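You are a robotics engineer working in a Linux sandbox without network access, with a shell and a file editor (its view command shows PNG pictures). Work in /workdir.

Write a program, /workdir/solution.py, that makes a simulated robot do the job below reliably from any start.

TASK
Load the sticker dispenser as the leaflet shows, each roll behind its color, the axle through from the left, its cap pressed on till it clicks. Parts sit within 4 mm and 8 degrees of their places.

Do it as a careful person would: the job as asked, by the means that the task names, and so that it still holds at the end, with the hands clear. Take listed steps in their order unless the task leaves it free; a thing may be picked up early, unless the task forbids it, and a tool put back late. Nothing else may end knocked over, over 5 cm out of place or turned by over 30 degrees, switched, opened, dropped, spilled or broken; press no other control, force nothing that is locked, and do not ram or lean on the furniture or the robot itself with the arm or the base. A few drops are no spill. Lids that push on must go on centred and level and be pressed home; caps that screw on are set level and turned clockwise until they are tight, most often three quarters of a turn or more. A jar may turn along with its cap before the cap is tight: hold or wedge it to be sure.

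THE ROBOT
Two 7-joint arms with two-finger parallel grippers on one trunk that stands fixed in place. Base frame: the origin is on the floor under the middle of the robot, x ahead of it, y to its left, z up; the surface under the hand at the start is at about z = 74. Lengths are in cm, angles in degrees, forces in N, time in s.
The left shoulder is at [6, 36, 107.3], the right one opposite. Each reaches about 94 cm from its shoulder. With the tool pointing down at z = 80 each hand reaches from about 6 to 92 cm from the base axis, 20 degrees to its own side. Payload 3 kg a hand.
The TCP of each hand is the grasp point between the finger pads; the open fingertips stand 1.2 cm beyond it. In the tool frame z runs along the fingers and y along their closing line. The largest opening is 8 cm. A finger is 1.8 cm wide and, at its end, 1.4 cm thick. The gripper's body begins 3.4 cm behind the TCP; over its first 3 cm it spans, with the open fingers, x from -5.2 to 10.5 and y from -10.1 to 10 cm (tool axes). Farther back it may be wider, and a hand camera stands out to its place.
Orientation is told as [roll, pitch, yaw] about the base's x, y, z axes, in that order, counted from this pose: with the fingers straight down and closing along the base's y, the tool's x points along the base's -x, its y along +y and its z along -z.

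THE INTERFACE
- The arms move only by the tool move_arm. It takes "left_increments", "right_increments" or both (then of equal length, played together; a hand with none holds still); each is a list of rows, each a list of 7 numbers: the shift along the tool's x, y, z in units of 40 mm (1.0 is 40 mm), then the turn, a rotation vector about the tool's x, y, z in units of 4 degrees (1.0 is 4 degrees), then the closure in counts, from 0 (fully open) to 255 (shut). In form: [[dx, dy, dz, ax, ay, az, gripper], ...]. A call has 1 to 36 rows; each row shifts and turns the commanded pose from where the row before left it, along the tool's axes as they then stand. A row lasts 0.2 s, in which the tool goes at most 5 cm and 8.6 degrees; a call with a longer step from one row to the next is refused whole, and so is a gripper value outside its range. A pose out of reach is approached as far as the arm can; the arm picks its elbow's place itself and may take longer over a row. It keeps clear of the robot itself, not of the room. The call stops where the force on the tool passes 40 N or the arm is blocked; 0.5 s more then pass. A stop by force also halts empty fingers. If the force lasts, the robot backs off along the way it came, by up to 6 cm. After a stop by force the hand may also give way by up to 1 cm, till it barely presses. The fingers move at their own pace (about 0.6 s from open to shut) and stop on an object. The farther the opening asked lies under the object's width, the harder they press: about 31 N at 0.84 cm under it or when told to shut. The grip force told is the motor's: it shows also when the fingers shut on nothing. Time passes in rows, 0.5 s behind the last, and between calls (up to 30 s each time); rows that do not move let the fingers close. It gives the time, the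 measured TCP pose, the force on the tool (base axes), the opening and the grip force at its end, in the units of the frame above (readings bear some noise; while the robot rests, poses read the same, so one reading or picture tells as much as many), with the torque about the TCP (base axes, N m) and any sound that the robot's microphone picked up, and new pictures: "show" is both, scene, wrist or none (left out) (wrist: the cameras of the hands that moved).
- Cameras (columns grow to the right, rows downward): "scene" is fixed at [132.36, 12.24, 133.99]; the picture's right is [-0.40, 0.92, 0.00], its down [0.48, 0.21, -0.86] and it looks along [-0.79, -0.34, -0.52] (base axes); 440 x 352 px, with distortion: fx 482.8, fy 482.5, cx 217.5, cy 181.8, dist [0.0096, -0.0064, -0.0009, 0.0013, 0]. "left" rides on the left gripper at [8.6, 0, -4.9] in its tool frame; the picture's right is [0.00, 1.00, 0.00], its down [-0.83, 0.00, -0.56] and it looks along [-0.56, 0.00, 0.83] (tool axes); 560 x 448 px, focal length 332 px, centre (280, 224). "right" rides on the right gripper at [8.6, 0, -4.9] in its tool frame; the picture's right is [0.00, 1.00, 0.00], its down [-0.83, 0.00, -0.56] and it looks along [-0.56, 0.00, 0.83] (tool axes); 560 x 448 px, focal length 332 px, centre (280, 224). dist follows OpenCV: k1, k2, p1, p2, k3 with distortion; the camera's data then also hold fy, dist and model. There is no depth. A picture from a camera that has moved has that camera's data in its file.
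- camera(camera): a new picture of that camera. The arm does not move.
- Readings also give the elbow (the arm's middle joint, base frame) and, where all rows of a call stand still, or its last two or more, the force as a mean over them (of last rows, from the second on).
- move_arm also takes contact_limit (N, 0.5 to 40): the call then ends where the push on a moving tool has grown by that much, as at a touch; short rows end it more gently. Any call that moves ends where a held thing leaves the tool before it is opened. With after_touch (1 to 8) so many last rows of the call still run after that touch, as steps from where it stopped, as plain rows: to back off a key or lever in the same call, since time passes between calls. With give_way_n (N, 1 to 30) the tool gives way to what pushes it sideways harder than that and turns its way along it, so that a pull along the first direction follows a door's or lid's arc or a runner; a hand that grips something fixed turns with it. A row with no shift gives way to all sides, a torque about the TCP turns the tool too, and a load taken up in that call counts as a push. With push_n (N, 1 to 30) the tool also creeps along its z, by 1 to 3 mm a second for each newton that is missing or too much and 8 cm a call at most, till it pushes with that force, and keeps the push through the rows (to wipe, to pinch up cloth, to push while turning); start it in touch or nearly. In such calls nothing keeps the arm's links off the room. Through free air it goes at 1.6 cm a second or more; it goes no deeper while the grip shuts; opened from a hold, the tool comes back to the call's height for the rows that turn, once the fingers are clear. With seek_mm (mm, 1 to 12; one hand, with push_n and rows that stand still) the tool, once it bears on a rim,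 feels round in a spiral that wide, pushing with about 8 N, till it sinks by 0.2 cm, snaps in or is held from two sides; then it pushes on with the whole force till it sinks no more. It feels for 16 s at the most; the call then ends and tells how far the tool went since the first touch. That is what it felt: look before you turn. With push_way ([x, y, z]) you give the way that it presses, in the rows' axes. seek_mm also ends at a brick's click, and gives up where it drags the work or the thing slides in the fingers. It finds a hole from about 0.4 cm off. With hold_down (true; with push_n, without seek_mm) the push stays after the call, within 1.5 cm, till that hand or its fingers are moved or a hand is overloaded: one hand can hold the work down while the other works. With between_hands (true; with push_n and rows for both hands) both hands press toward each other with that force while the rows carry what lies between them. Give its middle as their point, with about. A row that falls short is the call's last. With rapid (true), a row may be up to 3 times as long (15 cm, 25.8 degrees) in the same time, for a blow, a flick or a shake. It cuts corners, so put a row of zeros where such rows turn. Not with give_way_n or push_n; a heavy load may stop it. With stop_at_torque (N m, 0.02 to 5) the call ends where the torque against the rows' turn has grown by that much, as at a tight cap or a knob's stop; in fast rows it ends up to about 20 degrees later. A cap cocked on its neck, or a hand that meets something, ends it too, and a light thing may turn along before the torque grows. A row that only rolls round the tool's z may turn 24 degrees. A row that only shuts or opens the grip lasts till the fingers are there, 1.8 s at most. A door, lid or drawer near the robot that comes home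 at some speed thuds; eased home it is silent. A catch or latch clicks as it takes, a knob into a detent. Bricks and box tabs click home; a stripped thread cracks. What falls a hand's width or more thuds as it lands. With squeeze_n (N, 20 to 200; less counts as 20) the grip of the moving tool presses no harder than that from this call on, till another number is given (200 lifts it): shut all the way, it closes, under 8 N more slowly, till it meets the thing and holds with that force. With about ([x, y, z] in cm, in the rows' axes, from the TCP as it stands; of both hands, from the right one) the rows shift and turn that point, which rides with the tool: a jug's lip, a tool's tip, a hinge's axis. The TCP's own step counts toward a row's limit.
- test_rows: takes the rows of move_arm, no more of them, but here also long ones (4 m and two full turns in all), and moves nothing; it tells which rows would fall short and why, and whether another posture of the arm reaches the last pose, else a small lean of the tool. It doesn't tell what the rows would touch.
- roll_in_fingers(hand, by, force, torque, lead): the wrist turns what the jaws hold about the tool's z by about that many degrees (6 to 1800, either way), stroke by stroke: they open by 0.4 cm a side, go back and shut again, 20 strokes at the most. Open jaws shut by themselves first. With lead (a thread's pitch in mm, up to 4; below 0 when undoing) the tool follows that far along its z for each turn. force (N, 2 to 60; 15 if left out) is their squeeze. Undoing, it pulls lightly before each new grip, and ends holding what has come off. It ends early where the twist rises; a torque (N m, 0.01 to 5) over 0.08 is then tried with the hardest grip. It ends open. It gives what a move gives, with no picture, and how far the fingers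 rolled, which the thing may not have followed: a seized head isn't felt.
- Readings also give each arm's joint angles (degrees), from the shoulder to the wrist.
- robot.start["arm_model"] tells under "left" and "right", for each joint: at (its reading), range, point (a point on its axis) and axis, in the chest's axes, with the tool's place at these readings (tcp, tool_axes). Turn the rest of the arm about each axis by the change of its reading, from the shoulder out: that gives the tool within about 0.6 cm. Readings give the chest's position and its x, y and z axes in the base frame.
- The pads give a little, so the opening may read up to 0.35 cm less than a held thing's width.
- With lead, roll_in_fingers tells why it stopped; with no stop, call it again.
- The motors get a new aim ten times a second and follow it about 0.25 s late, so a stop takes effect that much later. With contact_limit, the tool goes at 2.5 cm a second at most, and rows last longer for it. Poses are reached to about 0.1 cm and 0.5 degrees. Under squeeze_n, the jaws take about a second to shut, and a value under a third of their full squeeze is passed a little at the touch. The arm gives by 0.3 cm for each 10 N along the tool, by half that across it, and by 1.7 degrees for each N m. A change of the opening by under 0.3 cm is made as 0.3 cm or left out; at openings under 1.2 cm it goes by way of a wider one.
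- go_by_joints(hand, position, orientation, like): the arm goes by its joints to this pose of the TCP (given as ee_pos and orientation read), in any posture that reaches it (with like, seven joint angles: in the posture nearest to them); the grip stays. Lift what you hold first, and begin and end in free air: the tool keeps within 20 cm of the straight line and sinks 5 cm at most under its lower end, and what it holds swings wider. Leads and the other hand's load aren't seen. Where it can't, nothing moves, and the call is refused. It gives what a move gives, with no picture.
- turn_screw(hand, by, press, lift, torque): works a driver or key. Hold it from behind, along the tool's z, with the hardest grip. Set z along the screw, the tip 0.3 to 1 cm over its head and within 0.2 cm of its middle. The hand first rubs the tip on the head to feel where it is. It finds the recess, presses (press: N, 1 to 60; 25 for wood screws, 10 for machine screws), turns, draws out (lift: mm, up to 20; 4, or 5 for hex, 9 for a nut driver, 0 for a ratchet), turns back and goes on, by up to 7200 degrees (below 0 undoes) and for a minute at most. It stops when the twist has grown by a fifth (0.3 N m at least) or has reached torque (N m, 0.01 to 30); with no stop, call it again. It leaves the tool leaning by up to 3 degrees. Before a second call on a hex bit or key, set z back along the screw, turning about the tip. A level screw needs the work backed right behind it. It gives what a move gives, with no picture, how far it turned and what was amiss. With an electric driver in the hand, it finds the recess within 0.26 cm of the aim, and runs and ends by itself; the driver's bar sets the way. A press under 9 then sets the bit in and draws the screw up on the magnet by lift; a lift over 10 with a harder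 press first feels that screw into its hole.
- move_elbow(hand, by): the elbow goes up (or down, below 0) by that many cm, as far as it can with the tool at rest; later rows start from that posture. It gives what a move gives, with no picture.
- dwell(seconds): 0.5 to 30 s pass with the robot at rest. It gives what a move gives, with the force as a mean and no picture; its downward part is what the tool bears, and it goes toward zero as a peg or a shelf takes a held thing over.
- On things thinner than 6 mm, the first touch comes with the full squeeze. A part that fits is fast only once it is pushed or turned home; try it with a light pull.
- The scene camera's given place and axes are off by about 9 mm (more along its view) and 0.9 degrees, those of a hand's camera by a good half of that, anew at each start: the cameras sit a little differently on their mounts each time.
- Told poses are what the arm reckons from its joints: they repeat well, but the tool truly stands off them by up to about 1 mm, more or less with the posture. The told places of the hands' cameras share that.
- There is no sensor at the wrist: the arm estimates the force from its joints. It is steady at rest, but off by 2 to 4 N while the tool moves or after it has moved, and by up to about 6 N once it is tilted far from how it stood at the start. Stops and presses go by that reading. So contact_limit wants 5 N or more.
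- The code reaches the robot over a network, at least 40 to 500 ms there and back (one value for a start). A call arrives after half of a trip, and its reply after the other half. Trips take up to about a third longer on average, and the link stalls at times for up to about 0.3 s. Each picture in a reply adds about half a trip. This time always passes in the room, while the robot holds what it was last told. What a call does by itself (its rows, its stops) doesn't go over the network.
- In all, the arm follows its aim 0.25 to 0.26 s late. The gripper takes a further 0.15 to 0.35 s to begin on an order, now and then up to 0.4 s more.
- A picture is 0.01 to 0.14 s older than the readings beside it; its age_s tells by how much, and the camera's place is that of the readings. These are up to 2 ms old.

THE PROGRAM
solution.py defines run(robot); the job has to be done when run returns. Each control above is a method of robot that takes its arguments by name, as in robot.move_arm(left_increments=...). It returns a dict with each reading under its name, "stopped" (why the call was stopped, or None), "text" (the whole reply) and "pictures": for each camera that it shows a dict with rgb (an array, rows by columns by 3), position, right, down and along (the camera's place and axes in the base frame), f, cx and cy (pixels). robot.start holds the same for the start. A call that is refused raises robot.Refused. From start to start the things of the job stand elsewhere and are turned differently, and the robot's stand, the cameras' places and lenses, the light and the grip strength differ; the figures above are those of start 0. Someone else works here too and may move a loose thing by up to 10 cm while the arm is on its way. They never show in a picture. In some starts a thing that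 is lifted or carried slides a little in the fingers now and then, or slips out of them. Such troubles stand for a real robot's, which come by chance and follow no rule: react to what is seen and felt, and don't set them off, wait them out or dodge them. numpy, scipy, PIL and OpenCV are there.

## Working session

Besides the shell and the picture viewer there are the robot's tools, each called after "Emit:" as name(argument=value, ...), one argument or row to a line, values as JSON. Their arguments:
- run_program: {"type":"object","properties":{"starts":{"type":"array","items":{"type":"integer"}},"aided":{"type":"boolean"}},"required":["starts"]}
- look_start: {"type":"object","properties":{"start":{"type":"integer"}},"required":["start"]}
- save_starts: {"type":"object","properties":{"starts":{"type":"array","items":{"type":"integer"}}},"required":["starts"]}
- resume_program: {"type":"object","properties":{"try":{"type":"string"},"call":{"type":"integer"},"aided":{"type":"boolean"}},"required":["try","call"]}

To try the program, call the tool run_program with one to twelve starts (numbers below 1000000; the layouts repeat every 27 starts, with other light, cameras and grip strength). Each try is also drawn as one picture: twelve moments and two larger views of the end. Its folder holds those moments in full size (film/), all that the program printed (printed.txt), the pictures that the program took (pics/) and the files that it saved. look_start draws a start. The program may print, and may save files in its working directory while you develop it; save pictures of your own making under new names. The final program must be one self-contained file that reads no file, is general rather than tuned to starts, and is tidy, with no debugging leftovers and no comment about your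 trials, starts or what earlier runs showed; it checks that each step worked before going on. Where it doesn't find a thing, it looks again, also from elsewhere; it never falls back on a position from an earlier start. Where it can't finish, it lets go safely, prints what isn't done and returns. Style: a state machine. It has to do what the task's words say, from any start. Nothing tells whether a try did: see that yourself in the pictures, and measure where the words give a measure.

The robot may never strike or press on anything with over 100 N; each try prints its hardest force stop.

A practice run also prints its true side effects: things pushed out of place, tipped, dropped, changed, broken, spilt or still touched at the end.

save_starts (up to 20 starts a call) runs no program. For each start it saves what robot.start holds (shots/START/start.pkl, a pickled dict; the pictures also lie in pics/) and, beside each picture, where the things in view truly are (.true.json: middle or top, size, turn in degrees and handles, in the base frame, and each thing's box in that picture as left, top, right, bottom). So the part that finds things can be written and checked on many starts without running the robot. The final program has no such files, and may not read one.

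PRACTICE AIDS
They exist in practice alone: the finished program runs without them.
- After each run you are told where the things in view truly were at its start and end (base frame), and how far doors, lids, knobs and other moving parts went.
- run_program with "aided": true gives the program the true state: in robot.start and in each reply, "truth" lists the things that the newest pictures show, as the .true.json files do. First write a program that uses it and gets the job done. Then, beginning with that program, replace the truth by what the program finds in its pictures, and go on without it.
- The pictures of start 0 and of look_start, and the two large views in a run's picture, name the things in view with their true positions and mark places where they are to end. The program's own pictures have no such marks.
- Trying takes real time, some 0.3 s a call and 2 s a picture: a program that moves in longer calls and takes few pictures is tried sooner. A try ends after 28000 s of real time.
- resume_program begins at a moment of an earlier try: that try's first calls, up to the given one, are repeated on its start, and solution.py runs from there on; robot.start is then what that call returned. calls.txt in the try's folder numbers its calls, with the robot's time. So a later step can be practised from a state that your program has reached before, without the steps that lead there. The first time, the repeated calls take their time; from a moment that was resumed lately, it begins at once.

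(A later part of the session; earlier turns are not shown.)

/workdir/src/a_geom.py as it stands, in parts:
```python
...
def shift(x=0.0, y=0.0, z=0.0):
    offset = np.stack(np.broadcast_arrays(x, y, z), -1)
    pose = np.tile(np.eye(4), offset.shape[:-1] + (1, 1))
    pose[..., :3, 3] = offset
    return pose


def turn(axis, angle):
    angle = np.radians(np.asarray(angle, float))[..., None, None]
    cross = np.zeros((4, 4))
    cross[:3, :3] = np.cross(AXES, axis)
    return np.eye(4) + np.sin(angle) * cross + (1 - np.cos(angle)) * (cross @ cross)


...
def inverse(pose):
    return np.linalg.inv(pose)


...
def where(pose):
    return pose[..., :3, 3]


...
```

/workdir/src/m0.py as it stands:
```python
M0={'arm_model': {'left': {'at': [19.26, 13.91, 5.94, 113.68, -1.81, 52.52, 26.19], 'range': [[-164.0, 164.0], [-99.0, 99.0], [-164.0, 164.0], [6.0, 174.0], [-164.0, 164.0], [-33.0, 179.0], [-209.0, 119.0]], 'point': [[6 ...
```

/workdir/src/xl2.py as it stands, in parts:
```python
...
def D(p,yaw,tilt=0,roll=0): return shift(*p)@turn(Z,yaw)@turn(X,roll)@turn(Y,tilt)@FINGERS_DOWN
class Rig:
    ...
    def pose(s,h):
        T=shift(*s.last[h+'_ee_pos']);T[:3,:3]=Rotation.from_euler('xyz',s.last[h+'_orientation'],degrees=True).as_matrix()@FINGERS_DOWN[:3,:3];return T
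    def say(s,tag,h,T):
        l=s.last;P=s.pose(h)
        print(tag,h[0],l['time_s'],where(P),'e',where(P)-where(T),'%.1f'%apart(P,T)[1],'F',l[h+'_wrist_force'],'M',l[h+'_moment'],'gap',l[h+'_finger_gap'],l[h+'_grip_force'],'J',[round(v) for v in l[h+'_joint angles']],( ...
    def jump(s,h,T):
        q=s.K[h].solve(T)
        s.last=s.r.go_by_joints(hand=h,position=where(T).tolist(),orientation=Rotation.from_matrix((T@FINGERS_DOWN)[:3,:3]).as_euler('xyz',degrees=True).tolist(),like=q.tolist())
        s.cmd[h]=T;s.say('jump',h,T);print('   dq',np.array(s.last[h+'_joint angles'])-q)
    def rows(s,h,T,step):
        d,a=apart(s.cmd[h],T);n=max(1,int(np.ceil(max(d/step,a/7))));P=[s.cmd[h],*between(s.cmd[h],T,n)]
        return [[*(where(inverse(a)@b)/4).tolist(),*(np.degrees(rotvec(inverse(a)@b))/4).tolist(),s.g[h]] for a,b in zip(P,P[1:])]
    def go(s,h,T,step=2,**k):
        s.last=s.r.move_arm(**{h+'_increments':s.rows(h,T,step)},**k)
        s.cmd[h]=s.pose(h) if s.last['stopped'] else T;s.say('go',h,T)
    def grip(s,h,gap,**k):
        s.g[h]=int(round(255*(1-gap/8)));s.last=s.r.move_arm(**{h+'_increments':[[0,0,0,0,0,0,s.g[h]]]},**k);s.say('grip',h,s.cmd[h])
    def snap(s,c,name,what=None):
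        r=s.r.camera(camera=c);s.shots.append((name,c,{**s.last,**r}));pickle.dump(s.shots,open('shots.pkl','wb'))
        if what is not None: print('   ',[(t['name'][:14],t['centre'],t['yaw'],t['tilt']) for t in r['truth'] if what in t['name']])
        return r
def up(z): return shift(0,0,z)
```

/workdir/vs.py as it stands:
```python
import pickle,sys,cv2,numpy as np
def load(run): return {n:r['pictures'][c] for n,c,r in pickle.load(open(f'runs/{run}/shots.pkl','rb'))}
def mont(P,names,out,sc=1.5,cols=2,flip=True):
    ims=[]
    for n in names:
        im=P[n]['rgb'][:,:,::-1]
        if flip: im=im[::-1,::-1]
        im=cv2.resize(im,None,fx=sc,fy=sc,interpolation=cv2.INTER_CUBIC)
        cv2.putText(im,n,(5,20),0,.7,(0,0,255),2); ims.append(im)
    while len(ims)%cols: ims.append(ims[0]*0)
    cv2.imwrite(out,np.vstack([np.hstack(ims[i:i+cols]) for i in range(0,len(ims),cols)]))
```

```bash
cd /workdir; cat runs/009_start0/printed.txt | cut -c1-330; tail -1 runs/009_start0/calls.txt; python -c "
from vs import *
P=load('009_start0');mont(P,['apre','agrip','a15','a15r','a15r2','ain'],'v/a.png',1.1,3)"
```

```text
jump l 168.7 [ 67.68 -14.41  88.23] e [ 0.01 -0.01 -0.02] 0.2 F [0.3, 1.6, -0.5] M [-0.53, -0.1, 0.08] gap 6.54 0.1 J [36, 56, 3, 62, 9, 56, -153]  {}
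   dq [-1.87 -0.13  3.1   0.35 -3.22 -0.56  1.27]
grip l 170.3 [ 67.67 -14.41  88.22] e [ 0.   -0.01 -0.03] 0.2 F [0.2, 1.5, -0.6] M [-0.51, -0.1, 0.08] gap 4.44 0.2 J [36, 56, 3, 62, 9, 56, -153]  {}
go l 172.2 [ 67.65 -14.44  79.3 ] e [-0.02 -0.04  0.05] 0.2 F [-0.1, 0.5, -0.6] M [-0.25, 0.09, -0.11] gap 4.44 0.0 J [35, 65, 4, 59, 8, 50, -154]  {}
go l 174.1 [ 67.66 -14.42  76.23] e [-0.01 -0.02 -0.02] 0.2 F [0.4, 0.9, -1.2] M [-0.34, 0.11, 0.07] gap 4.44 0.2 J [35, 69, 4, 56, 8, 49, -154]  {}
grip l 175.3 [ 67.65 -14.44  76.24] e [-0.02 -0.04 -0.01] 0.2 F [-0.4, -0.4, -0.5] M [-0.22, 0.08, 0.06] gap 2.13 30.7 J [35, 69, 4, 56, 8, 49, -154]  {}
    [('dispenser axle', [60.7, -13.8, 76.3], -95.0, 90), ('axle cap', [55.7, -3.2, 75.0], 83.0, 0)]
go l 177.3 [ 67.69 -14.42  87.26] e [ 0.02 -0.02  0.01] 0.1 F [-0.2, 0.4, -2.8] M [-0.22, -0.03, 0.04] gap 2.13 30.7 J [35, 57, 3, 62, 9, 56, -154]  {}
    [('dispenser axle', [60.7, -13.8, 87.3], -96.0, 90), ('axle cap', [55.7, -3.2, 75.0], 83.0, 0)]
jump l 181.4 [42.89 16.97 86.4 ] e [-0.01  0.01  0.  ] 0.2 F [-1.1, 0.2, -1.4] M [-0.13, 0.03, -0.1] gap 2.1 30.9 J [26, 1, -2, 159, -29, 10, -38]  {}
   dq [ 2.34 -0.1  -2.3  -0.02 -0.45  0.23  0.46]
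go l 183.1 [42.93 16.01 78.33] e [ 0.03  0.05 -0.07] 0.2 F [-1.2, 0.4, -0.8] M [-0.25, -0.11, 0.1] gap 2.1 30.8 J [39, 20, -18, 151, -56, -2, -12]  {}
    [('dispenser axle', [43.0, 9.0, 78.4], 0.0, 90), ('axle cap', [55.7, -3.2, 75.0], 83.0, 0)]
jump r 186.1 [35.95 -9.04 91.98] e [-0.05 -0.04 -0.02] 0.3 F [-1.1, 1.6, 1.8] M [-0.08, -0.09, -0.25] gap 8.01 0.0 J [41, -11, 0, 158, 18, 28, -75]  {}
   dq [-0.2  -0.21  0.3   0.32  0.21 -0.31 -0.  ]
    [('dispenser axle', [43.0, 9.0, 78.4], 1.0, 90), ('axle cap', [55.7, -3.2, 75.0], 83.0, 0)]
jump r 187.7 [ 35.95 -18.01  96.04] e [-0.05 -0.01  0.04] 0.4 F [0.5, 3.1, 0.8] M [-0.4, 0.16, -0.18] gap 8.01 0.0 J [30, -28, 0, 168, 12, 34, -50]  {}
   dq [-0.05 -0.18  0.1   0.14  0.22 -0.06  0.15]
    [('dispenser axle', [43.0, 9.0, 78.4], 0.0, 90), ('axle cap', [55.7, -3.2, 75.0], 83.0, 0)]
go l 189.4 [42.87 13.95 78.42] e [-0.02 -0.01  0.02] 0.2 F [-0.3, 0.0, -1.1] M [-0.17, 0.07, -0.04] gap 2.1 30.9 J [39, 20, -15, 150, -53, 0, -11]  {}
go l 190.8 [42.9  11.94 78.38] e [ 0.02 -0.03 -0.02] 0.2 F [-2.4, 0.3, -2.8] M [-0.15, -0.07, 0.02] gap 2.1 30.9 J [39, 20, -12, 148, -51, 2, -11]  {}
go l 192.3 [42.89  9.95 78.35] e [ 0.01 -0.02 -0.05] 0.2 F [-1.2, -0.6, -1.0] M [-0.02, -0.03, -0.06] gap 2.1 30.2 J [39, 21, -10, 146, -49, 4, -11]  {}
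go l 193.8 [42.87  7.97 78.4 ] e [0. 0. 0.] 0.2 F [-1.0, 1.1, -0.3] M [-0.2, 0.01, -0.02] gap 2.1 31.6 J [40, 22, -7, 144, -47, 6, -11]  {}
go l 195.2 [42.92  5.91 78.37] e [ 0.06 -0.06 -0.03] 0.2 F [-0.9, 0.8, 0.5] M [-0.31, 0.22, -0.06] gap 2.1 30.8 J [40, 23, -5, 142, -45, 7, -11]  {}
go l 196.6 [42.9   3.94 78.35] e [ 0.04 -0.03 -0.05] 0.2 F [-1.7, 2.5, -0.5] M [-0.2, 0.07, -0.01] gap 2.1 31.5 J [40, 24, -3, 140, -43, 9, -10]  {}
go l 198.1 [42.88  1.96 78.36] e [ 0.03 -0.01 -0.04] 0.2 F [-1.4, 1.2, -1.5] M [-0.41, 0.04, -0.1] gap 2.1 31.1 J [41, 25, -2, 138, -41, 11, -10]  {}
go l 199.2 [42.89  0.9  78.4 ] e [ 0.04 -0.07  0.  ] 0.2 F [-1.0, 0.5, -0.7] M [-0.12, 0.27, -0.28] gap 2.1 30.6 J [41, 26, -1, 136, -40, 12, -10]  {}
go l 200.0 [42.89  0.89 78.31] e [ 0.05  0.22 -0.09] 0.3 F [-1.8, 6.3, -1.4] M [-0.19, 0.13, -0.28] gap 2.1 30.8 J [41, 26, -1, 136, -40, 12, -10]  {}
    [('dispenser fram', [41.5, -6.3, 77.0], -90.0, 0), ('green sticker ', [42.9, -2.2, 78.3], 0.0, 90), ('yellow sticker', [42.9, -6.3, 78.4], 180.0, 90), ('red sticker ro', [42.8, -10.4, 78.4], 180.0, 90), ('spacer plate', [42.9, -4.4, 78.9], 90.0, 2), ('spacer plate', [42.8, -8.3, 78.9], 90.0, 0), ('dispenser axle', [42.9, -6.
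141 200.4 s camera
```

View /workdir/v/a.png

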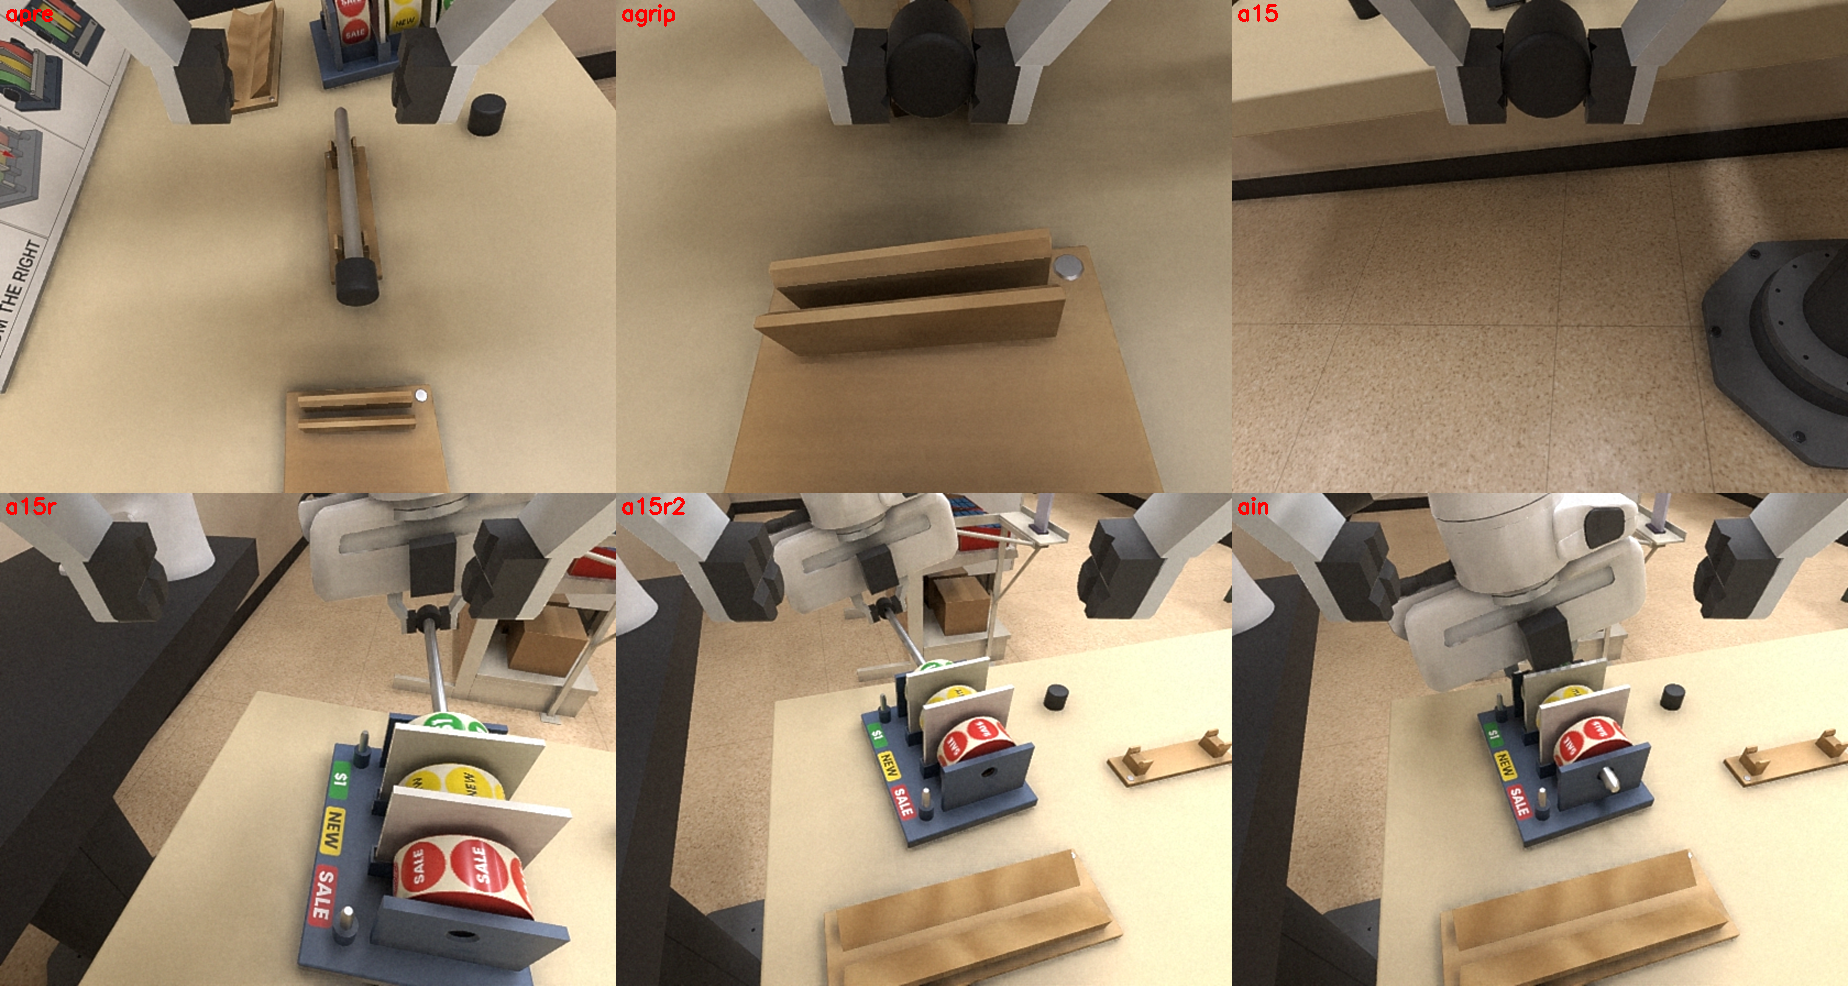

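```bash
cd /workdir; cat > src/e8.py <<'E'
def run(robot):
    x=Rig(robot,M0);h='left'
    F=shift(41.45,-6.3,74)@turn(Z,-90.2)
    x.grip(h,3.4);x.go(h,shift(0,2.5,0)@x.cmd[h]);x.go(h,up(12)@x.cmd[h]);x.jump(h,D((42,25,100),90,20));x.grip(h,0)
    h='right'
    G=D((55.7,-3.2,75.7),135,-25)
    x.jump(h,up(12)@G);x.grip(h,4.5);x.snap(h,'cpre');x.go(h,up(3)@G);x.go(h,G,1,contact_limit=8);x.grip(h,0);x.snap(h,'cgrip','cap')
    x.go(h,up(14)@G);x.snap(h,'cup','cap')
    P=lambda d:F@D((6.05+1.7+d,1.4,4.35),0,65)
    x.jump(h,up(12)@P(5));x.go(h,P(3));x.snap(h,'c3','ax')
    B=lambda d:F@D((-9.2-d,1.4,4.83),180,35)
    x.jump('left',up(8)@B(2));x.go('left',B(1.5));x.snap('left','b15');x.go('left',B(-.5),.3,contact_limit=6);x.snap('left','b0','axle')
    x.snap('scene','s')
    for d in (2,1.5,1.2,.9,.6,.3):
        x.go(h,P(d),.3);print(x.last['left_wrist_force']);x.snap(h,f'c{d}','ax')
        if abs(x.last['right_wrist_force'][1])>8:break
    for k in range(8):
        a=shift(0,-.15,0)@x.cmd['left'];b=shift(0,.15,0)@x.cmd['right']
        x.last=robot.move_arm(left_increments=x.rows('left',a,.3),right_increments=x.rows('right',b,.3));x.cmd={'left':a,'right':b}
        x.say('both','left',a);x.say('both','right',b);x.snap(h,f'p{k}','ax')
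        if 'click' in x.last['text']: print(x.last['text'],list(x.last));break
        if x.last['stopped']:break
E
cat src/a_geom.py src/xl2.py src/m0.py src/e8.py > solution.py
```

```text
(no output)
```

Emit:
resume_program(
  try="009_start0",
  call=141,
  aided=true,
)

```text
start 0: the program ran to its end; ended at 255 s after 52 calls; force stops 0; side effects: sticker axle is still touched; sticker cap is still touched; picture: runs/010_start0/film.png
truly, at the start (base frame, cm): dispenser frame middle [57.0, -26.4, 77.0], turned 179.0 degrees; green sticker roll middle [32.0, -19.5, 77.7], turned -41.0 degrees; yellow sticker roll middle [44.0, -20.7, 77.7], turned -41.0 degrees; red sticker roll middle [38.0, -20.1, 77.7], turned -40.0 degrees; spacer plate middle [77.9, -16.1, 78.3], turned 174.0 degrees; spacer plate middle [73.4, -15.6, 78.3], turned 174.0 degrees; dispenser axle middle [60.7, -13.7, 76.3], turned -96.0 degrees; guide bar middle [88.0, -30.3, 74.7], turned 149.0 degrees; axle cap middle [55.7, -3.2, 75.0], turned 83.0 degrees; leaflet middle [47.8, -45.4, 87.3], turned 178.0 degrees
truly, at the end (base frame, cm): dispenser frame middle [41.5, -6.3, 77.0], turned -90.0 degrees; green sticker roll middle [42.9, -2.2, 78.3], turned 0.0 degrees; yellow sticker roll middle [42.9, -6.3, 78.4], turned 180.0 degrees; red sticker roll middle [42.8, -10.4, 78.4], turned 180.0 degrees; spacer plate middle [42.9, -4.3, 78.9], turned 90.0 degrees; spacer plate middle [42.8, -8.3, 78.9], turned 90.0 degrees; dispenser axle middle [42.9, -6.1, 78.3], turned 0.0 degrees; guide bar middle [88.0, -30.3, 74.7], turned 149.0 degrees; axle cap middle [42.8, -13.4, 78.3], turned 180.0 degrees; leaflet middle [47.8, -45.5, 87.3], turned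 178.0 degrees
 90), ('axle cap', [42.8, -13.5, 78.3], 180.0, 90)]
both l 249.3 [42.94  2.93 78.75] e [ 0.02  0.43 -0.05] 0.4 F [-0.7, 11.3, -1.4] M [-0.44, -0.05, 0.11] gap 0.0 23.7 J [38, 24, 2, 136, 98, 25, 38]  {}
both r 249.3 [ 42.86 -14.07  78.39] e [ 0.04 -0.17  0.04] 0.2 F [0.3, -3.8, 0.6] M [-0.04, -0.2, -0.35] gap 2.13 30.6 J [6, 27, 5, 144, 96, 62, 10]  {}
    [('dispenser axle', [42.9, -6.1, 78.3], 0.0, 90), ('axle cap', [42.8, -13.5, 78.3], 180.0, 90)]
both l 250.4 [42.96  2.92 78.73] e [ 0.04  0.57 -0.07] 0.3 F [0.5, 13.2, 0.0] M [-0.35, -0.06, -0.07] gap 0.0 23.9 J [38, 24, 2, 135, 98, 25, 37]  {}
both r 250.4 [ 42.86 -14.07  78.39] e [ 0.04 -0.32  0.04] 0.3 F [0.6, -5.6, 0.9] M [-0.04, -0.19, -0.35] gap 2.13 31.1 J [6, 27, 5, 144, 96, 62, 10]  {}
    [('dispenser axle', [42.9, -6.1, 78.3], 0.0, 90), ('axle cap', [42.8, -13.5, 78.3], 180.0, 90)]
both l 251.5 [42.95  2.92 78.78] e [ 0.03  0.72 -0.02] 0.4 F [0.1, 15.8, 1.7] M [-0.12, -0.09, -0.11] gap 0.0 23.8 J [38, 24, 2, 136, 98, 25, 38]  {}
both r 251.5 [ 42.87 -14.06  78.39] e [ 0.05 -0.46  0.04] 0.4 F [-1.4, -10.9, 5.3] M [-0.03, -0.2, -0.37] gap 2.13 30.4 J [6, 27, 5, 144, 96, 62, 10]  {}
    [('dispenser axle', [42.9, -6.1, 78.3], 0.0, 90), ('axle cap', [42.8, -13.5, 78.3], 180.0, 90)]
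both l 252.6 [43.    2.93 78.76] e [ 0.08  0.88 -0.04] 0.6 F [0.2, 19.4, -0.6] M [-0.21, -0.06, -0.02] gap 0.0 23.3 J [38, 24, 2, 135, 97, 25, 38]  {}
both r 252.6 [ 42.87 -14.05  78.39] e [ 0.05 -0.6   0.04] 0.4 F [-1.1, -12.7, 5.2] M [-0.02, -0.2, -0.38] gap 2.13 30.9 J [6, 27, 5, 144, 96, 62, 10]  {}
    [('dispenser axle', [42.9, -6.1, 78.3], 0.0, 90), ('axle cap', [42.8, -13.5, 78.3], 180.0, 90)]
both l 253.6 [43.06  2.93 78.7 ] e [ 0.14  1.03 -0.1 ] 0.6 F [-0.5, 22.0, 1.1] M [-0.15, -0.14, 0.0] gap 0.0 23.6 J [38, 24, 2, 135, 97, 24, 38]  {'heard': 'snap'}
both r 253.6 [ 42.87 -13.97  78.4 ] e [ 0.05 -0.67  0.05] 0.2 F [-1.8, -14.5, 5.9] M [0.1, -0.19, -0.22] gap 2.13 30.8 J [6, 27, 5, 144, 96, 62, 10]  {'heard': 'snap'}
    [('dispenser axle', [42.9, -6.1, 78.3], 0.0, 90), ('axle cap', [42.8, -13.4, 78.3], 180.0, 90)]
both l 254.7 [43.08  2.92 78.74] e [ 0.16  1.17 -0.06] 0.7 F [-0.7, 23.8, 0.5] M [-0.04, -0.2, 0.03] gap 0.0 23.2 J [38, 24, 2, 135, 97, 24, 38]  {}
both r 254.7 [ 42.87 -13.97  78.4 ] e [ 0.05 -0.82  0.05] 0.3 F [-1.2, -17.9, 5.0] M [0.11, -0.2, -0.2] gap 2.13 31.4 J [6, 27, 5, 144, 96, 62, 10]  {}
    [('dispenser axle', [42.9, -6.1, 78.3], 0.0, 90), ('axle cap', [42.8, -13.4, 78.3], 180.0, 90)]
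```

```bash
cd /workdir; cat runs/010_start0/printed.txt | cut -c1-200 | grep -v dq; tail -1 runs/010_start0/calls.txt; python -c "
from vs import *
P=load('010_start0');k=list(P);print(k);mont(P,['cgrip','c3','b15','b0','s',k[-1]],'v/a.png',1.1,3) if 0 else mont(P,['cpre','cgrip','c3','b15','b0',k[-1]],'v/a.png',1.1,3)"
```

```text
grip l 203.3 [42.89  0.9  78.3 ] e [-0.01  0.   -0.02] 0.1 F [0.2, 2.0, -0.2] M [-0.26, 0.26, -0.22] gap 3.42 0.1 J [41, 26, -1, 136, -41, 12, -10]  {}
go l 204.3 [42.85  3.08 78.4 ] e [-0.05 -0.32  0.08] 0.2 F [-0.2, -0.6, 0.5] M [-0.29, -0.08, 0.14] gap 3.42 0.1 J [41, 24, -2, 139, -42, 10, -10]  {}
go l 206.2 [42.87  3.23 90.38] e [-0.03 -0.17  0.06] 0.1 F [-1.3, 0.5, -1.5] M [-0.3, -0.03, -0.1] gap 3.42 0.0 J [32, 5, 10, 144, -22, 24, -29]  {}
jump l 209.6 [ 41.99  24.98 100.05] e [-0.01 -0.02  0.05] 0.3 F [-0.9, 1.5, -0.1] M [-0.25, -0.09, -0.1] gap 3.42 0.2 J [10, -26, 0, 158, 27, 48, 82]  {}
grip l 211.5 [ 41.99  25.01 100.03] e [-0.01  0.01  0.03] 0.3 F [-1.5, 0.6, -1.2] M [-0.21, -0.15, -0.02] gap 0.0 23.3 J [10, -26, 0, 158, 27, 48, 82]  {}
jump r 214.1 [55.67 -3.22 87.69] e [-0.03 -0.02 -0.01] 0.3 F [-1.0, 2.0, 2.7] M [-0.44, -0.16, -0.17] gap 8.01 0.0 J [26, 27, 2, 110, 28, 54, -127]  {}
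grip r 215.3 [55.65 -3.21 87.69] e [-0.05 -0.01 -0.01] 0.3 F [-1.2, 2.2, 2.1] M [-0.42, -0.16, -0.15] gap 4.5 0.0 J [26, 27, 2, 110, 28, 54, -127]  {}
go r 217.2 [55.72 -3.2  78.71] e [0.02 0.   0.01] 0.3 F [-0.4, 0.2, 1.0] M [-0.18, -0.11, -0.23] gap 4.5 0.3 J [24, 38, 4, 109, 30, 46, -131]  {}
go r 219.1 [55.65 -3.2  75.68] e [-0.05  0.   -0.02] 0.3 F [-0.9, 1.2, 1.2] M [-0.2, -0.25, -0.07] gap 4.5 0.2 J [25, 42, 4, 107, 32, 44, -132]  {}
grip r 220.8 [55.67 -3.24 75.67] e [-0.03 -0.04 -0.03] 0.3 F [-1.3, 1.9, 1.2] M [-0.26, -0.26, -0.07] gap 2.13 31.1 J [25, 42, 4, 107, 32, 44, -132]  {}
    [('axle cap', [55.7, -3.3, 75.0], 83.0, 0)]
go r 223.1 [55.72 -3.19 89.61] e [ 0.02  0.01 -0.09] 0.3 F [-0.4, 1.5, -1.4] M [-0.11, -0.09, -0.19] gap 2.13 31.0 J [24, 25, 4, 110, 27, 56, -125]  {}
    [('axle cap', [55.6, -3.2, 89.0], 83.0, 0)]
jump r 229.1 [ 42.84 -19.11  90.39] e [ 0.03 -0.06  0.04] 0.3 F [1.1, 2.7, -0.4] M [0.14, -0.17, -0.21] gap 2.13 30.7 J [5, 4, -3, 153, 82, 66, 26]  {}
go r 231.3 [ 42.82 -17.28  79.8 ] e [ 0.01 -0.23  1.45] 0.2 F [1.4, 2.4, -0.2] M [0.11, -0.08, -0.07] gap 2.13 30.4 J [4, 24, 2, 146, 91, 64, 11] stopped in row 7 (right hand): the arm was blocked; th
    [('dispenser axle', [42.9, -6.1, 78.3], 0.0, 90), ('axle cap', [42.8, -16.7, 79.7], 180.0, 90)]
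jump l 233.7 [42.89  4.84 86.8 ] e [ 0.   -0.06 -0.03] 0.3 F [0.2, 0.6, -1.2] M [-0.35, 0.04, 0.22] gap 0.0 23.0 J [38, 9, 0, 143, 82, 27, 52]  {}
go l 235.3 [42.91  4.47 78.85] e [0.02 0.07 0.02] 0.3 F [-0.4, 1.4, -0.1] M [-0.08, 0.1, 0.09] gap 0.0 23.1 J [37, 23, 2, 137, 97, 27, 36]  {}
go l 237.8 [42.92  2.95 78.8 ] e [ 0.04  0.55 -0.03] 0.3 F [-1.7, 0.1, 0.9] M [-0.07, -0.02, 0.15] gap 0.0 24.1 J [38, 24, 2, 136, 97, 25, 37] stopped in row 7 (left hand): the force on the tool chang
    [('dispenser axle', [42.9, -6.1, 78.3], 0.0, 90), ('axle cap', [42.8, -16.7, 79.7], 180.0, 90)]
go r 240.3 [ 42.87 -15.92  78.52] e [0.05 0.13 0.17] 0.6 F [0.6, 6.4, 10.0] M [-0.73, 0.02, -0.05] gap 2.13 31.0 J [5, 26, 3, 144, 94, 62, 10]  {}
[-0.8, 0.1, -0.6]
    [('dispenser axle', [42.9, -6.1, 78.3], 0.0, 90), ('axle cap', [42.8, -15.4, 78.4], -180.0, 89)]
go r 241.6 [ 42.82 -15.47  78.36] e [0.   0.08 0.01] 0.2 F [-1.9, 4.8, 1.9] M [-0.19, -0.28, -0.44] gap 2.13 30.8 J [5, 27, 3, 144, 94, 62, 10]  {}
[-0.8, 0.8, -1.4]
    [('dispenser axle', [42.9, -6.1, 78.3], 0.0, 90), ('axle cap', [42.8, -14.9, 78.3], 180.0, 90)]
go r 242.6 [ 42.84 -15.23  78.35] e [0.02 0.02 0.  ] 0.2 F [-2.2, 2.7, -0.6] M [0.05, -0.36, -0.49] gap 2.13 31.1 J [5, 27, 4, 144, 95, 62, 9]  {}
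[-0.7, 0.8, -1.4]
    [('dispenser axle', [42.9, -6.1, 78.3], 0.0, 90), ('axle cap', [42.8, -14.7, 78.3], 180.0, 90)]
go r 243.7 [ 42.84 -14.92  78.37] e [0.02 0.03 0.02] 0.2 F [-1.3, 1.0, -0.6] M [0.12, -0.33, -0.48] gap 2.13 31.6 J [6, 27, 4, 144, 95, 62, 9]  {}
[-0.4, 1.4, -1.8]
    [('dispenser axle', [42.9, -6.1, 78.3], 0.0, 90), ('axle cap', [42.8, -14.4, 78.3], 180.0, 90)]
go r 245.0 [ 42.85 -14.59  78.38] e [0.03 0.06 0.03] 0.3 F [-1.8, 0.0, 0.2] M [0.11, -0.36, -0.55] gap 2.13 30.9 J [6, 27, 4, 144, 96, 62, 9]  {}
[-0.4, 1.2, -1.8]
    [('dispenser axle', [42.9, -6.1, 78.3], 0.0, 90), ('axle cap', [42.8, -14.0, 78.3], 180.0, 90)]
go r 246.1 [ 42.84 -14.32  78.41] e [0.02 0.03 0.06] 0.3 F [-0.8, 1.1, 0.0] M [0.04, -0.26, -0.44] gap 2.13 31.5 J [6, 27, 4, 144, 96, 62, 10]  {}
[-0.5, 1.0, -1.7]
    [('dispenser axle', [42.9, -6.1, 78.3], 0.0, 90), ('axle cap', [42.8, -13.8, 78.3], 180.0, 90)]
both l 247.2 [42.88  2.95 78.79] e [-0.04  0.15 -0.01] 0.1 F [0.8, 3.7, -1.3] M [-0.35, 0.14, 0.02] gap 0.0 23.4 J [38, 24, 2, 136, 98, 25, 37]  {}
both r 247.2 [ 42.81 -14.19  78.39] e [-0.01  0.01  0.04] 0.2 F [1.2, 1.1, 0.3] M [0.02, -0.19, -0.38] gap 2.13 31.1 J [6, 27, 4, 144, 96, 62, 10]  {}
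    [('dispenser axle', [42.8, -6.1, 78.3], 0.0, 90), ('axle cap', [42.8, -13.6, 78.3], 180.0, 90)]
both l 248.3 [42.96  2.94 78.77] e [ 0.04  0.29 -0.03] 0.1 F [-0.5, 7.9, -1.1] M [-0.47, -0.06, 0.15] gap 0.0 23.6 J [38, 24, 2, 136, 97, 25, 38]  {}
both r 248.3 [ 42.86 -14.08  78.39] e [ 0.04 -0.03  0.04] 0.3 F [1.2, 0.3, 1.0] M [-0.04, -0.2, -0.38] gap 2.13 31.2 J [6, 27, 5, 144, 96, 62, 10]  {}
    [('dispenser axle', [42.8, -6.1, 78.3], 0.0, 90), ('axle cap', [42.8, -13.5, 78.3], 180.0, 90)]
both l 249.3 [42.94  2.93 78.75] e [ 0.02  0.43 -0.05] 0.4 F [-0.7, 11.3, -1.4] M [-0.44, -0.05, 0.11] gap 0.0 23.7 J [38, 24, 2, 136, 98, 25, 38]  {}
both r 249.3 [ 42.86 -14.07  78.39] e [ 0.04 -0.17  0.04] 0.2 F [0.3, -3.8, 0.6] M [-0.04, -0.2, -0.35] gap 2.13 30.6 J [6, 27, 5, 144, 96, 62, 10]  {}
    [('dispenser axle', [42.9, -6.1, 78.3], 0.0, 90), ('axle cap', [42.8, -13.5, 78.3], 180.0, 90)]
both l 250.4 [42.96  2.92 78.73] e [ 0.04  0.57 -0.07] 0.3 F [0.5, 13.2, 0.0] M [-0.35, -0.06, -0.07] gap 0.0 23.9 J [38, 24, 2, 135, 98, 25, 37]  {}
both r 250.4 [ 42.86 -14.07  78.39] e [ 0.04 -0.32  0.04] 0.3 F [0.6, -5.6, 0.9] M [-0.04, -0.19, -0.35] gap 2.13 31.1 J [6, 27, 5, 144, 96, 62, 10]  {}
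    [('dispenser axle', [42.9, -6.1, 78.3], 0.0, 90), ('axle cap', [42.8, -13.5, 78.3], 180.0, 90)]
both l 251.5 [42.95  2.92 78.78] e [ 0.03  0.72 -0.02] 0.4 F [0.1, 15.8, 1.7] M [-0.12, -0.09, -0.11] gap 0.0 23.8 J [38, 24, 2, 136, 98, 25, 38]  {}
both r 251.5 [ 42.87 -14.06  78.39] e [ 0.05 -0.46  0.04] 0.4 F [-1.4, -10.9, 5.3] M [-0.03, -0.2, -0.37] gap 2.13 30.4 J [6, 27, 5, 144, 96, 62, 10]  {}
    [('dispenser axle', [42.9, -6.1, 78.3], 0.0, 90), ('axle cap', [42.8, -13.5, 78.3], 180.0, 90)]
both l 252.6 [43.    2.93 78.76] e [ 0.08  0.88 -0.04] 0.6 F [0.2, 19.4, -0.6] M [-0.21, -0.06, -0.02] gap 0.0 23.3 J [38, 24, 2, 135, 97, 25, 38]  {}
both r 252.6 [ 42.87 -14.05  78.39] e [ 0.05 -0.6   0.04] 0.4 F [-1.1, -12.7, 5.2] M [-0.02, -0.2, -0.38] gap 2.13 30.9 J [6, 27, 5, 144, 96, 62, 10]  {}
    [('dispenser axle', [42.9, -6.1, 78.3], 0.0, 90), ('axle cap', [42.8, -13.5, 78.3], 180.0, 90)]
both l 253.6 [43.06  2.93 78.7 ] e [ 0.14  1.03 -0.1 ] 0.6 F [-0.5, 22.0, 1.1] M [-0.15, -0.14, 0.0] gap 0.0 23.6 J [38, 24, 2, 135, 97, 24, 38]  {'heard': 'snap'}
both r 253.6 [ 42.87 -13.97  78.4 ] e [ 0.05 -0.67  0.05] 0.2 F [-1.8, -14.5, 5.9] M [0.1, -0.19, -0.22] gap 2.13 30.8 J [6, 27, 5, 144, 96, 62, 10]  {'heard': 'snap'}
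    [('dispenser axle', [42.9, -6.1, 78.3], 0.0, 90), ('axle cap', [42.8, -13.4, 78.3], 180.0, 90)]
both l 254.7 [43.08  2.92 78.74] e [ 0.16  1.17 -0.06] 0.7 F [-0.7, 23.8, 0.5] M [-0.04, -0.2, 0.03] gap 0.0 23.2 J [38, 24, 2, 135, 97, 24, 38]  {}
both r 254.7 [ 42.87 -13.97  78.4 ] e [ 0.05 -0.82  0.05] 0.3 F [-1.2, -17.9, 5.0] M [0.11, -0.2, -0.2] gap 2.13 31.4 J [6, 27, 5, 144, 96, 62, 10]  {}
    [('dispenser axle', [42.9, -6.1, 78.3], 0.0, 90), ('axle cap', [42.8, -13.4, 78.3], 180.0, 90)]
193 254.9 s camera
['cpre', 'cgrip', 'cup', 'c3', 'b15', 'b0', 's', 'c2', 'c1.5', 'c1.2', 'c0.9', 'c0.6', 'c0.3', 'p0', 'p1', 'p2', 'p3', 'p4', 'p5', 'p6', 'p7']
```

View /workdir/v/a.png

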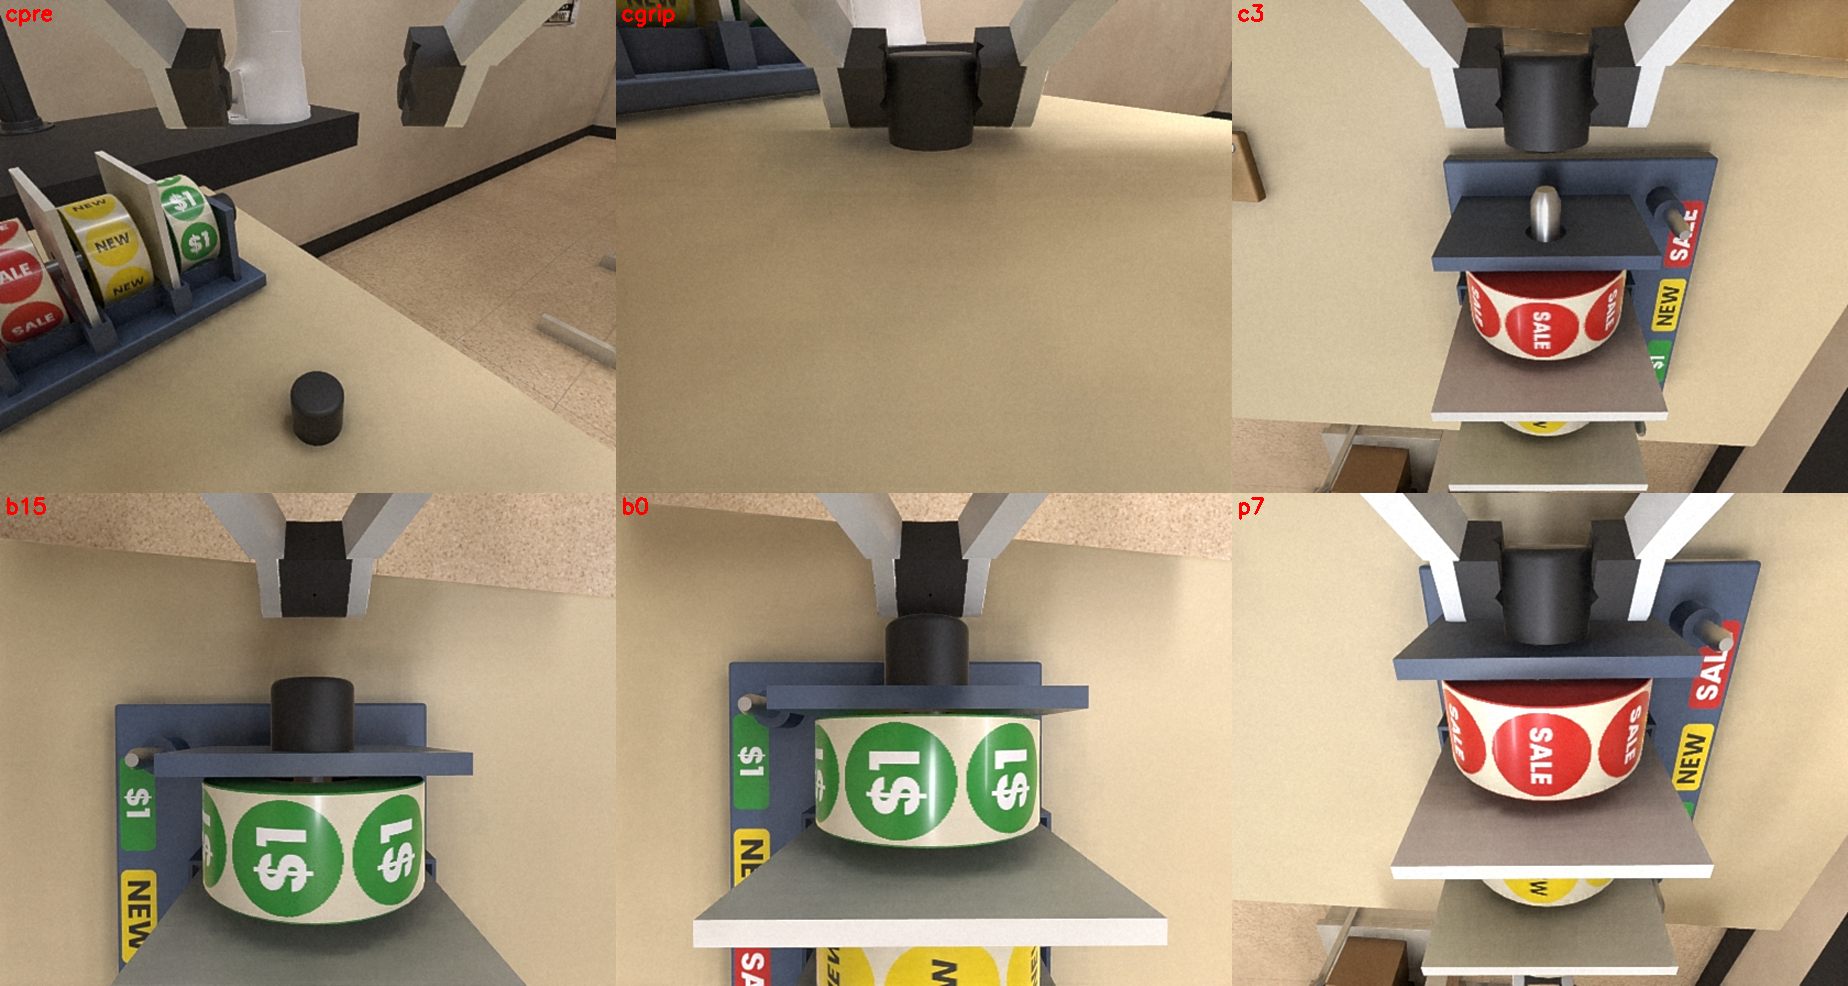

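```bash
cd /workdir; cat > src/e9.py <<'E'
def run(robot):
    x=Rig(robot,M0);h='right'
    F=shift(41.45,-6.3,74)@turn(Z,-90.2)
    a=shift(0,.15,0)@x.cmd['left'];b=shift(0,-.15,0)@x.cmd['right']
    x.last=robot.move_arm(left_increments=[[*(where(inverse(x.cmd['left'])@shift(0,1.2,0)@x.cmd['left'])/4),0,0,0,255]],right_increments=[[*(where(inverse(x.cmd[h])@shift(0,-.8,0)@x.cmd[h])/4),0,0,0,255]])
    x.say('both','left',a);x.say('both','right',b);x.cmd={k:x.pose(k) for k in x.cmd}
    x.grip(h,3.4);x.go(h,up(12)@x.cmd[h]);x.go('left',shift(0,2,1)@x.cmd['left']);x.go('left',up(12)@x.cmd['left']);x.jump('left',D((42,30,105),90,20))
    x.jump(h,D((55,-15,100),149,20))
    B=shift(88,-30.3,74)@turn(Z,149.2)
    H=D((4,0,1.95),0,20);G=B@H
    x.jump(h,up(10)@G);x.snap(h,'bpre','bar');x.go(h,up(3)@G);x.go(h,G,1,contact_limit=8);x.grip(h,0);x.snap(h,'bgrip','bar')
    x.go(h,up(14)@G);x.snap(h,'bup','bar')
    P=lambda z:F@shift(0,-3.42,z)@H
    x.jump(h,P(13));x.go(h,P(5.2));x.snap(h,'b5','bar')
    for z in (4.4,4.1,3.8,3.5):
        x.go(h,P(z),.3);x.snap(h,f'b{z}','')
    x.grip(h,1.75);x.snap(h,'open','');x.go(h,P(12));x.snap(h,'end','');x.snap('scene','s')
E
cat src/a_geom.py src/xl2.py src/m0.py src/e9.py > solution.py
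```

```text
(no output)
```

Emit:
resume_program(
  try="010_start0",
  call=193,
  aided=true,
)

```text
start 0: the program ran to its end; ended at 295 s after 32 calls; force stops 0; side effects: none; picture: runs/011_start0/film.png
truly, at the start (base frame, cm): dispenser frame middle [57.0, -26.4, 77.0], turned 179.0 degrees; green sticker roll middle [32.0, -19.5, 77.7], turned -41.0 degrees; yellow sticker roll middle [44.0, -20.7, 77.7], turned -41.0 degrees; red sticker roll middle [38.0, -20.1, 77.7], turned -40.0 degrees; spacer plate middle [77.9, -16.1, 78.3], turned 174.0 degrees; spacer plate middle [73.4, -15.6, 78.3], turned 174.0 degrees; dispenser axle middle [60.7, -13.7, 76.3], turned -96.0 degrees; guide bar middle [88.0, -30.3, 74.7], turned 149.0 degrees; axle cap middle [55.7, -3.2, 75.0], turned 83.0 degrees; leaflet middle [47.8, -45.4, 87.3], turned 178.0 degrees
truly, at the end (base frame, cm): dispenser frame middle [41.5, -6.3, 77.0], turned -90.0 degrees; green sticker roll middle [42.9, -2.2, 78.3], turned 0.0 degrees; yellow sticker roll middle [42.9, -6.3, 78.4], turned 180.0 degrees; red sticker roll middle [42.9, -10.3, 78.3], turned 0.0 degrees; spacer plate middle [42.9, -4.3, 78.9], turned 90.0 degrees; spacer plate middle [42.8, -8.3, 78.9], turned 90.0 degrees; dispenser axle middle [42.9, -6.1, 78.3], turned 0.0 degrees; guide bar middle [38.0, -6.5, 79.0], turned -90.0 degrees; axle cap middle [42.8, -13.4, 78.3], turned 180.0 degrees; leaflet middle [47.8, -45.5, 87.3], turned 178.0 degrees
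03  0.54] 0.3 F [-2.9, 1.7, 17.0] M [0.03, -0.02, 0.01] gap 1.32 31.2 J [37, 14, 6, 150, 80, 13, 54]  {}
    [('dispenser fram', [41.5, -6.3, 77.0], -90.0, 0), ('green sticker ', [42.9, -2.2, 78.3], 0.0, 90), ('yellow sticker', [42.9, -6.3, 78.4], 180.0, 90), ('red sticker ro', [42.9, -10.3, 78.4], -177.0, 90), ('spacer plate', [42.9, -4.3, 78.9], 90.0, 0), ('spacer plate', [42.8, -8.3, 78.9], 90.0, 0), ('dispenser axle', [42.9, -6.1, 78.3], 0.0, 90), ('guide bar', [38.0, -6.5, 79.0], -90.0, 0), ('axle cap', [42.8, -13.4, 78.3], 180.0, 90), ('leaflet', [47.8, -45.5, 87.3], 178.0, 0)]
go r 290.9 [ 37.99 -10.32  80.29] e [-0.03 -0.03  0.84] 0.4 F [-4.4, 1.4, 25.7] M [-0.17, 0.01, -0.09] gap 1.32 30.8 J [37, 14, 6, 150, 81, 13, 54]  {}
    [('dispenser fram', [41.5, -6.3, 77.0], -90.0, 0), ('green sticker ', [42.9, -2.2, 78.3], 0.0, 90), ('yellow sticker', [42.9, -6.3, 78.4], 180.0, 90), ('red sticker ro', [42.9, -10.3, 78.4], -177.0, 90), ('spacer plate', [42.9, -4.3, 78.9], 90.0, 0), ('spacer plate', [42.8, -8.3, 78.9], 90.0, 0), ('dispenser axle', [42.9, -6.1, 78.3], 0.0, 90), ('guide bar', [38.0, -6.5, 79.0], -90.0, 0), ('axle cap', [42.8, -13.4, 78.3], 180.0, 90), ('leaflet', [47.8, -45.5, 87.3], 178.0, 0)]
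grip r 293.0 [ 37.97 -10.32  80.3 ] e [-0.05 -0.03  0.85] 0.4 F [-0.7, 1.3, 1.2] M [0.1, -0.02, -0.12] gap 1.71 0.0 J [37, 14, 6, 150, 81, 13, 54]  {}
    [('dispenser fram', [41.5, -6.3, 77.0], -90.0, 0), ('green sticker ', [42.9, -2.2, 78.3], 0.0, 90), ('yellow sticker', [42.9, -6.3, 78.4], 180.0, 90), ('red sticker ro', [43.0, -10.2, 78.5], -20.0, 93), ('spacer plate', [42.9, -4.3, 78.9], 90.0, 0), ('spacer plate', [42.8, -8.3, 78.9], 90.0, 0), ('dispenser axle', [42.9, -6.1, 78.3], 0.0, 90), ('guide bar', [38.0, -6.5, 79.0], -90.0, 0), ('axle cap', [42.8, -13.4, 78.3], 180.0, 90), ('leaflet', [47.8, -45.5, 87.3], 178.0, 0)]
go r 294.9 [ 38.03 -10.31  87.9 ] e [ 0.01 -0.02 -0.05] 0.2 F [-0.1, 1.9, -1.2] M [-0.09, -0.03, -0.36] gap 1.74 0.1 J [38, -2, 3, 157, 54, 19, 81]  {}
    [('dispenser fram', [41.5, -6.3, 77.0], -90.0, 0), ('green sticker ', [42.9, -2.2, 78.3], 0.0, 90), ('yellow sticker', [42.9, -6.3, 78.4], 180.0, 90), ('red sticker ro', [42.9, -10.3, 78.3], 0.0, 90), ('spacer plate', [42.9, -4.3, 78.9], 90.0, 0), ('spacer plate', [42.8, -8.3, 78.9], 90.0, 0), ('dispenser axle', [42.9, -6.1, 78.3], 0.0, 90), ('guide bar', [38.0, -6.5, 79.0], -90.0, 0), ('axle cap', [42.8, -13.4, 78.3], 180.0, 90), ('leaflet', [47.8, -45.5, 87.3], 178.0, 0)]
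```

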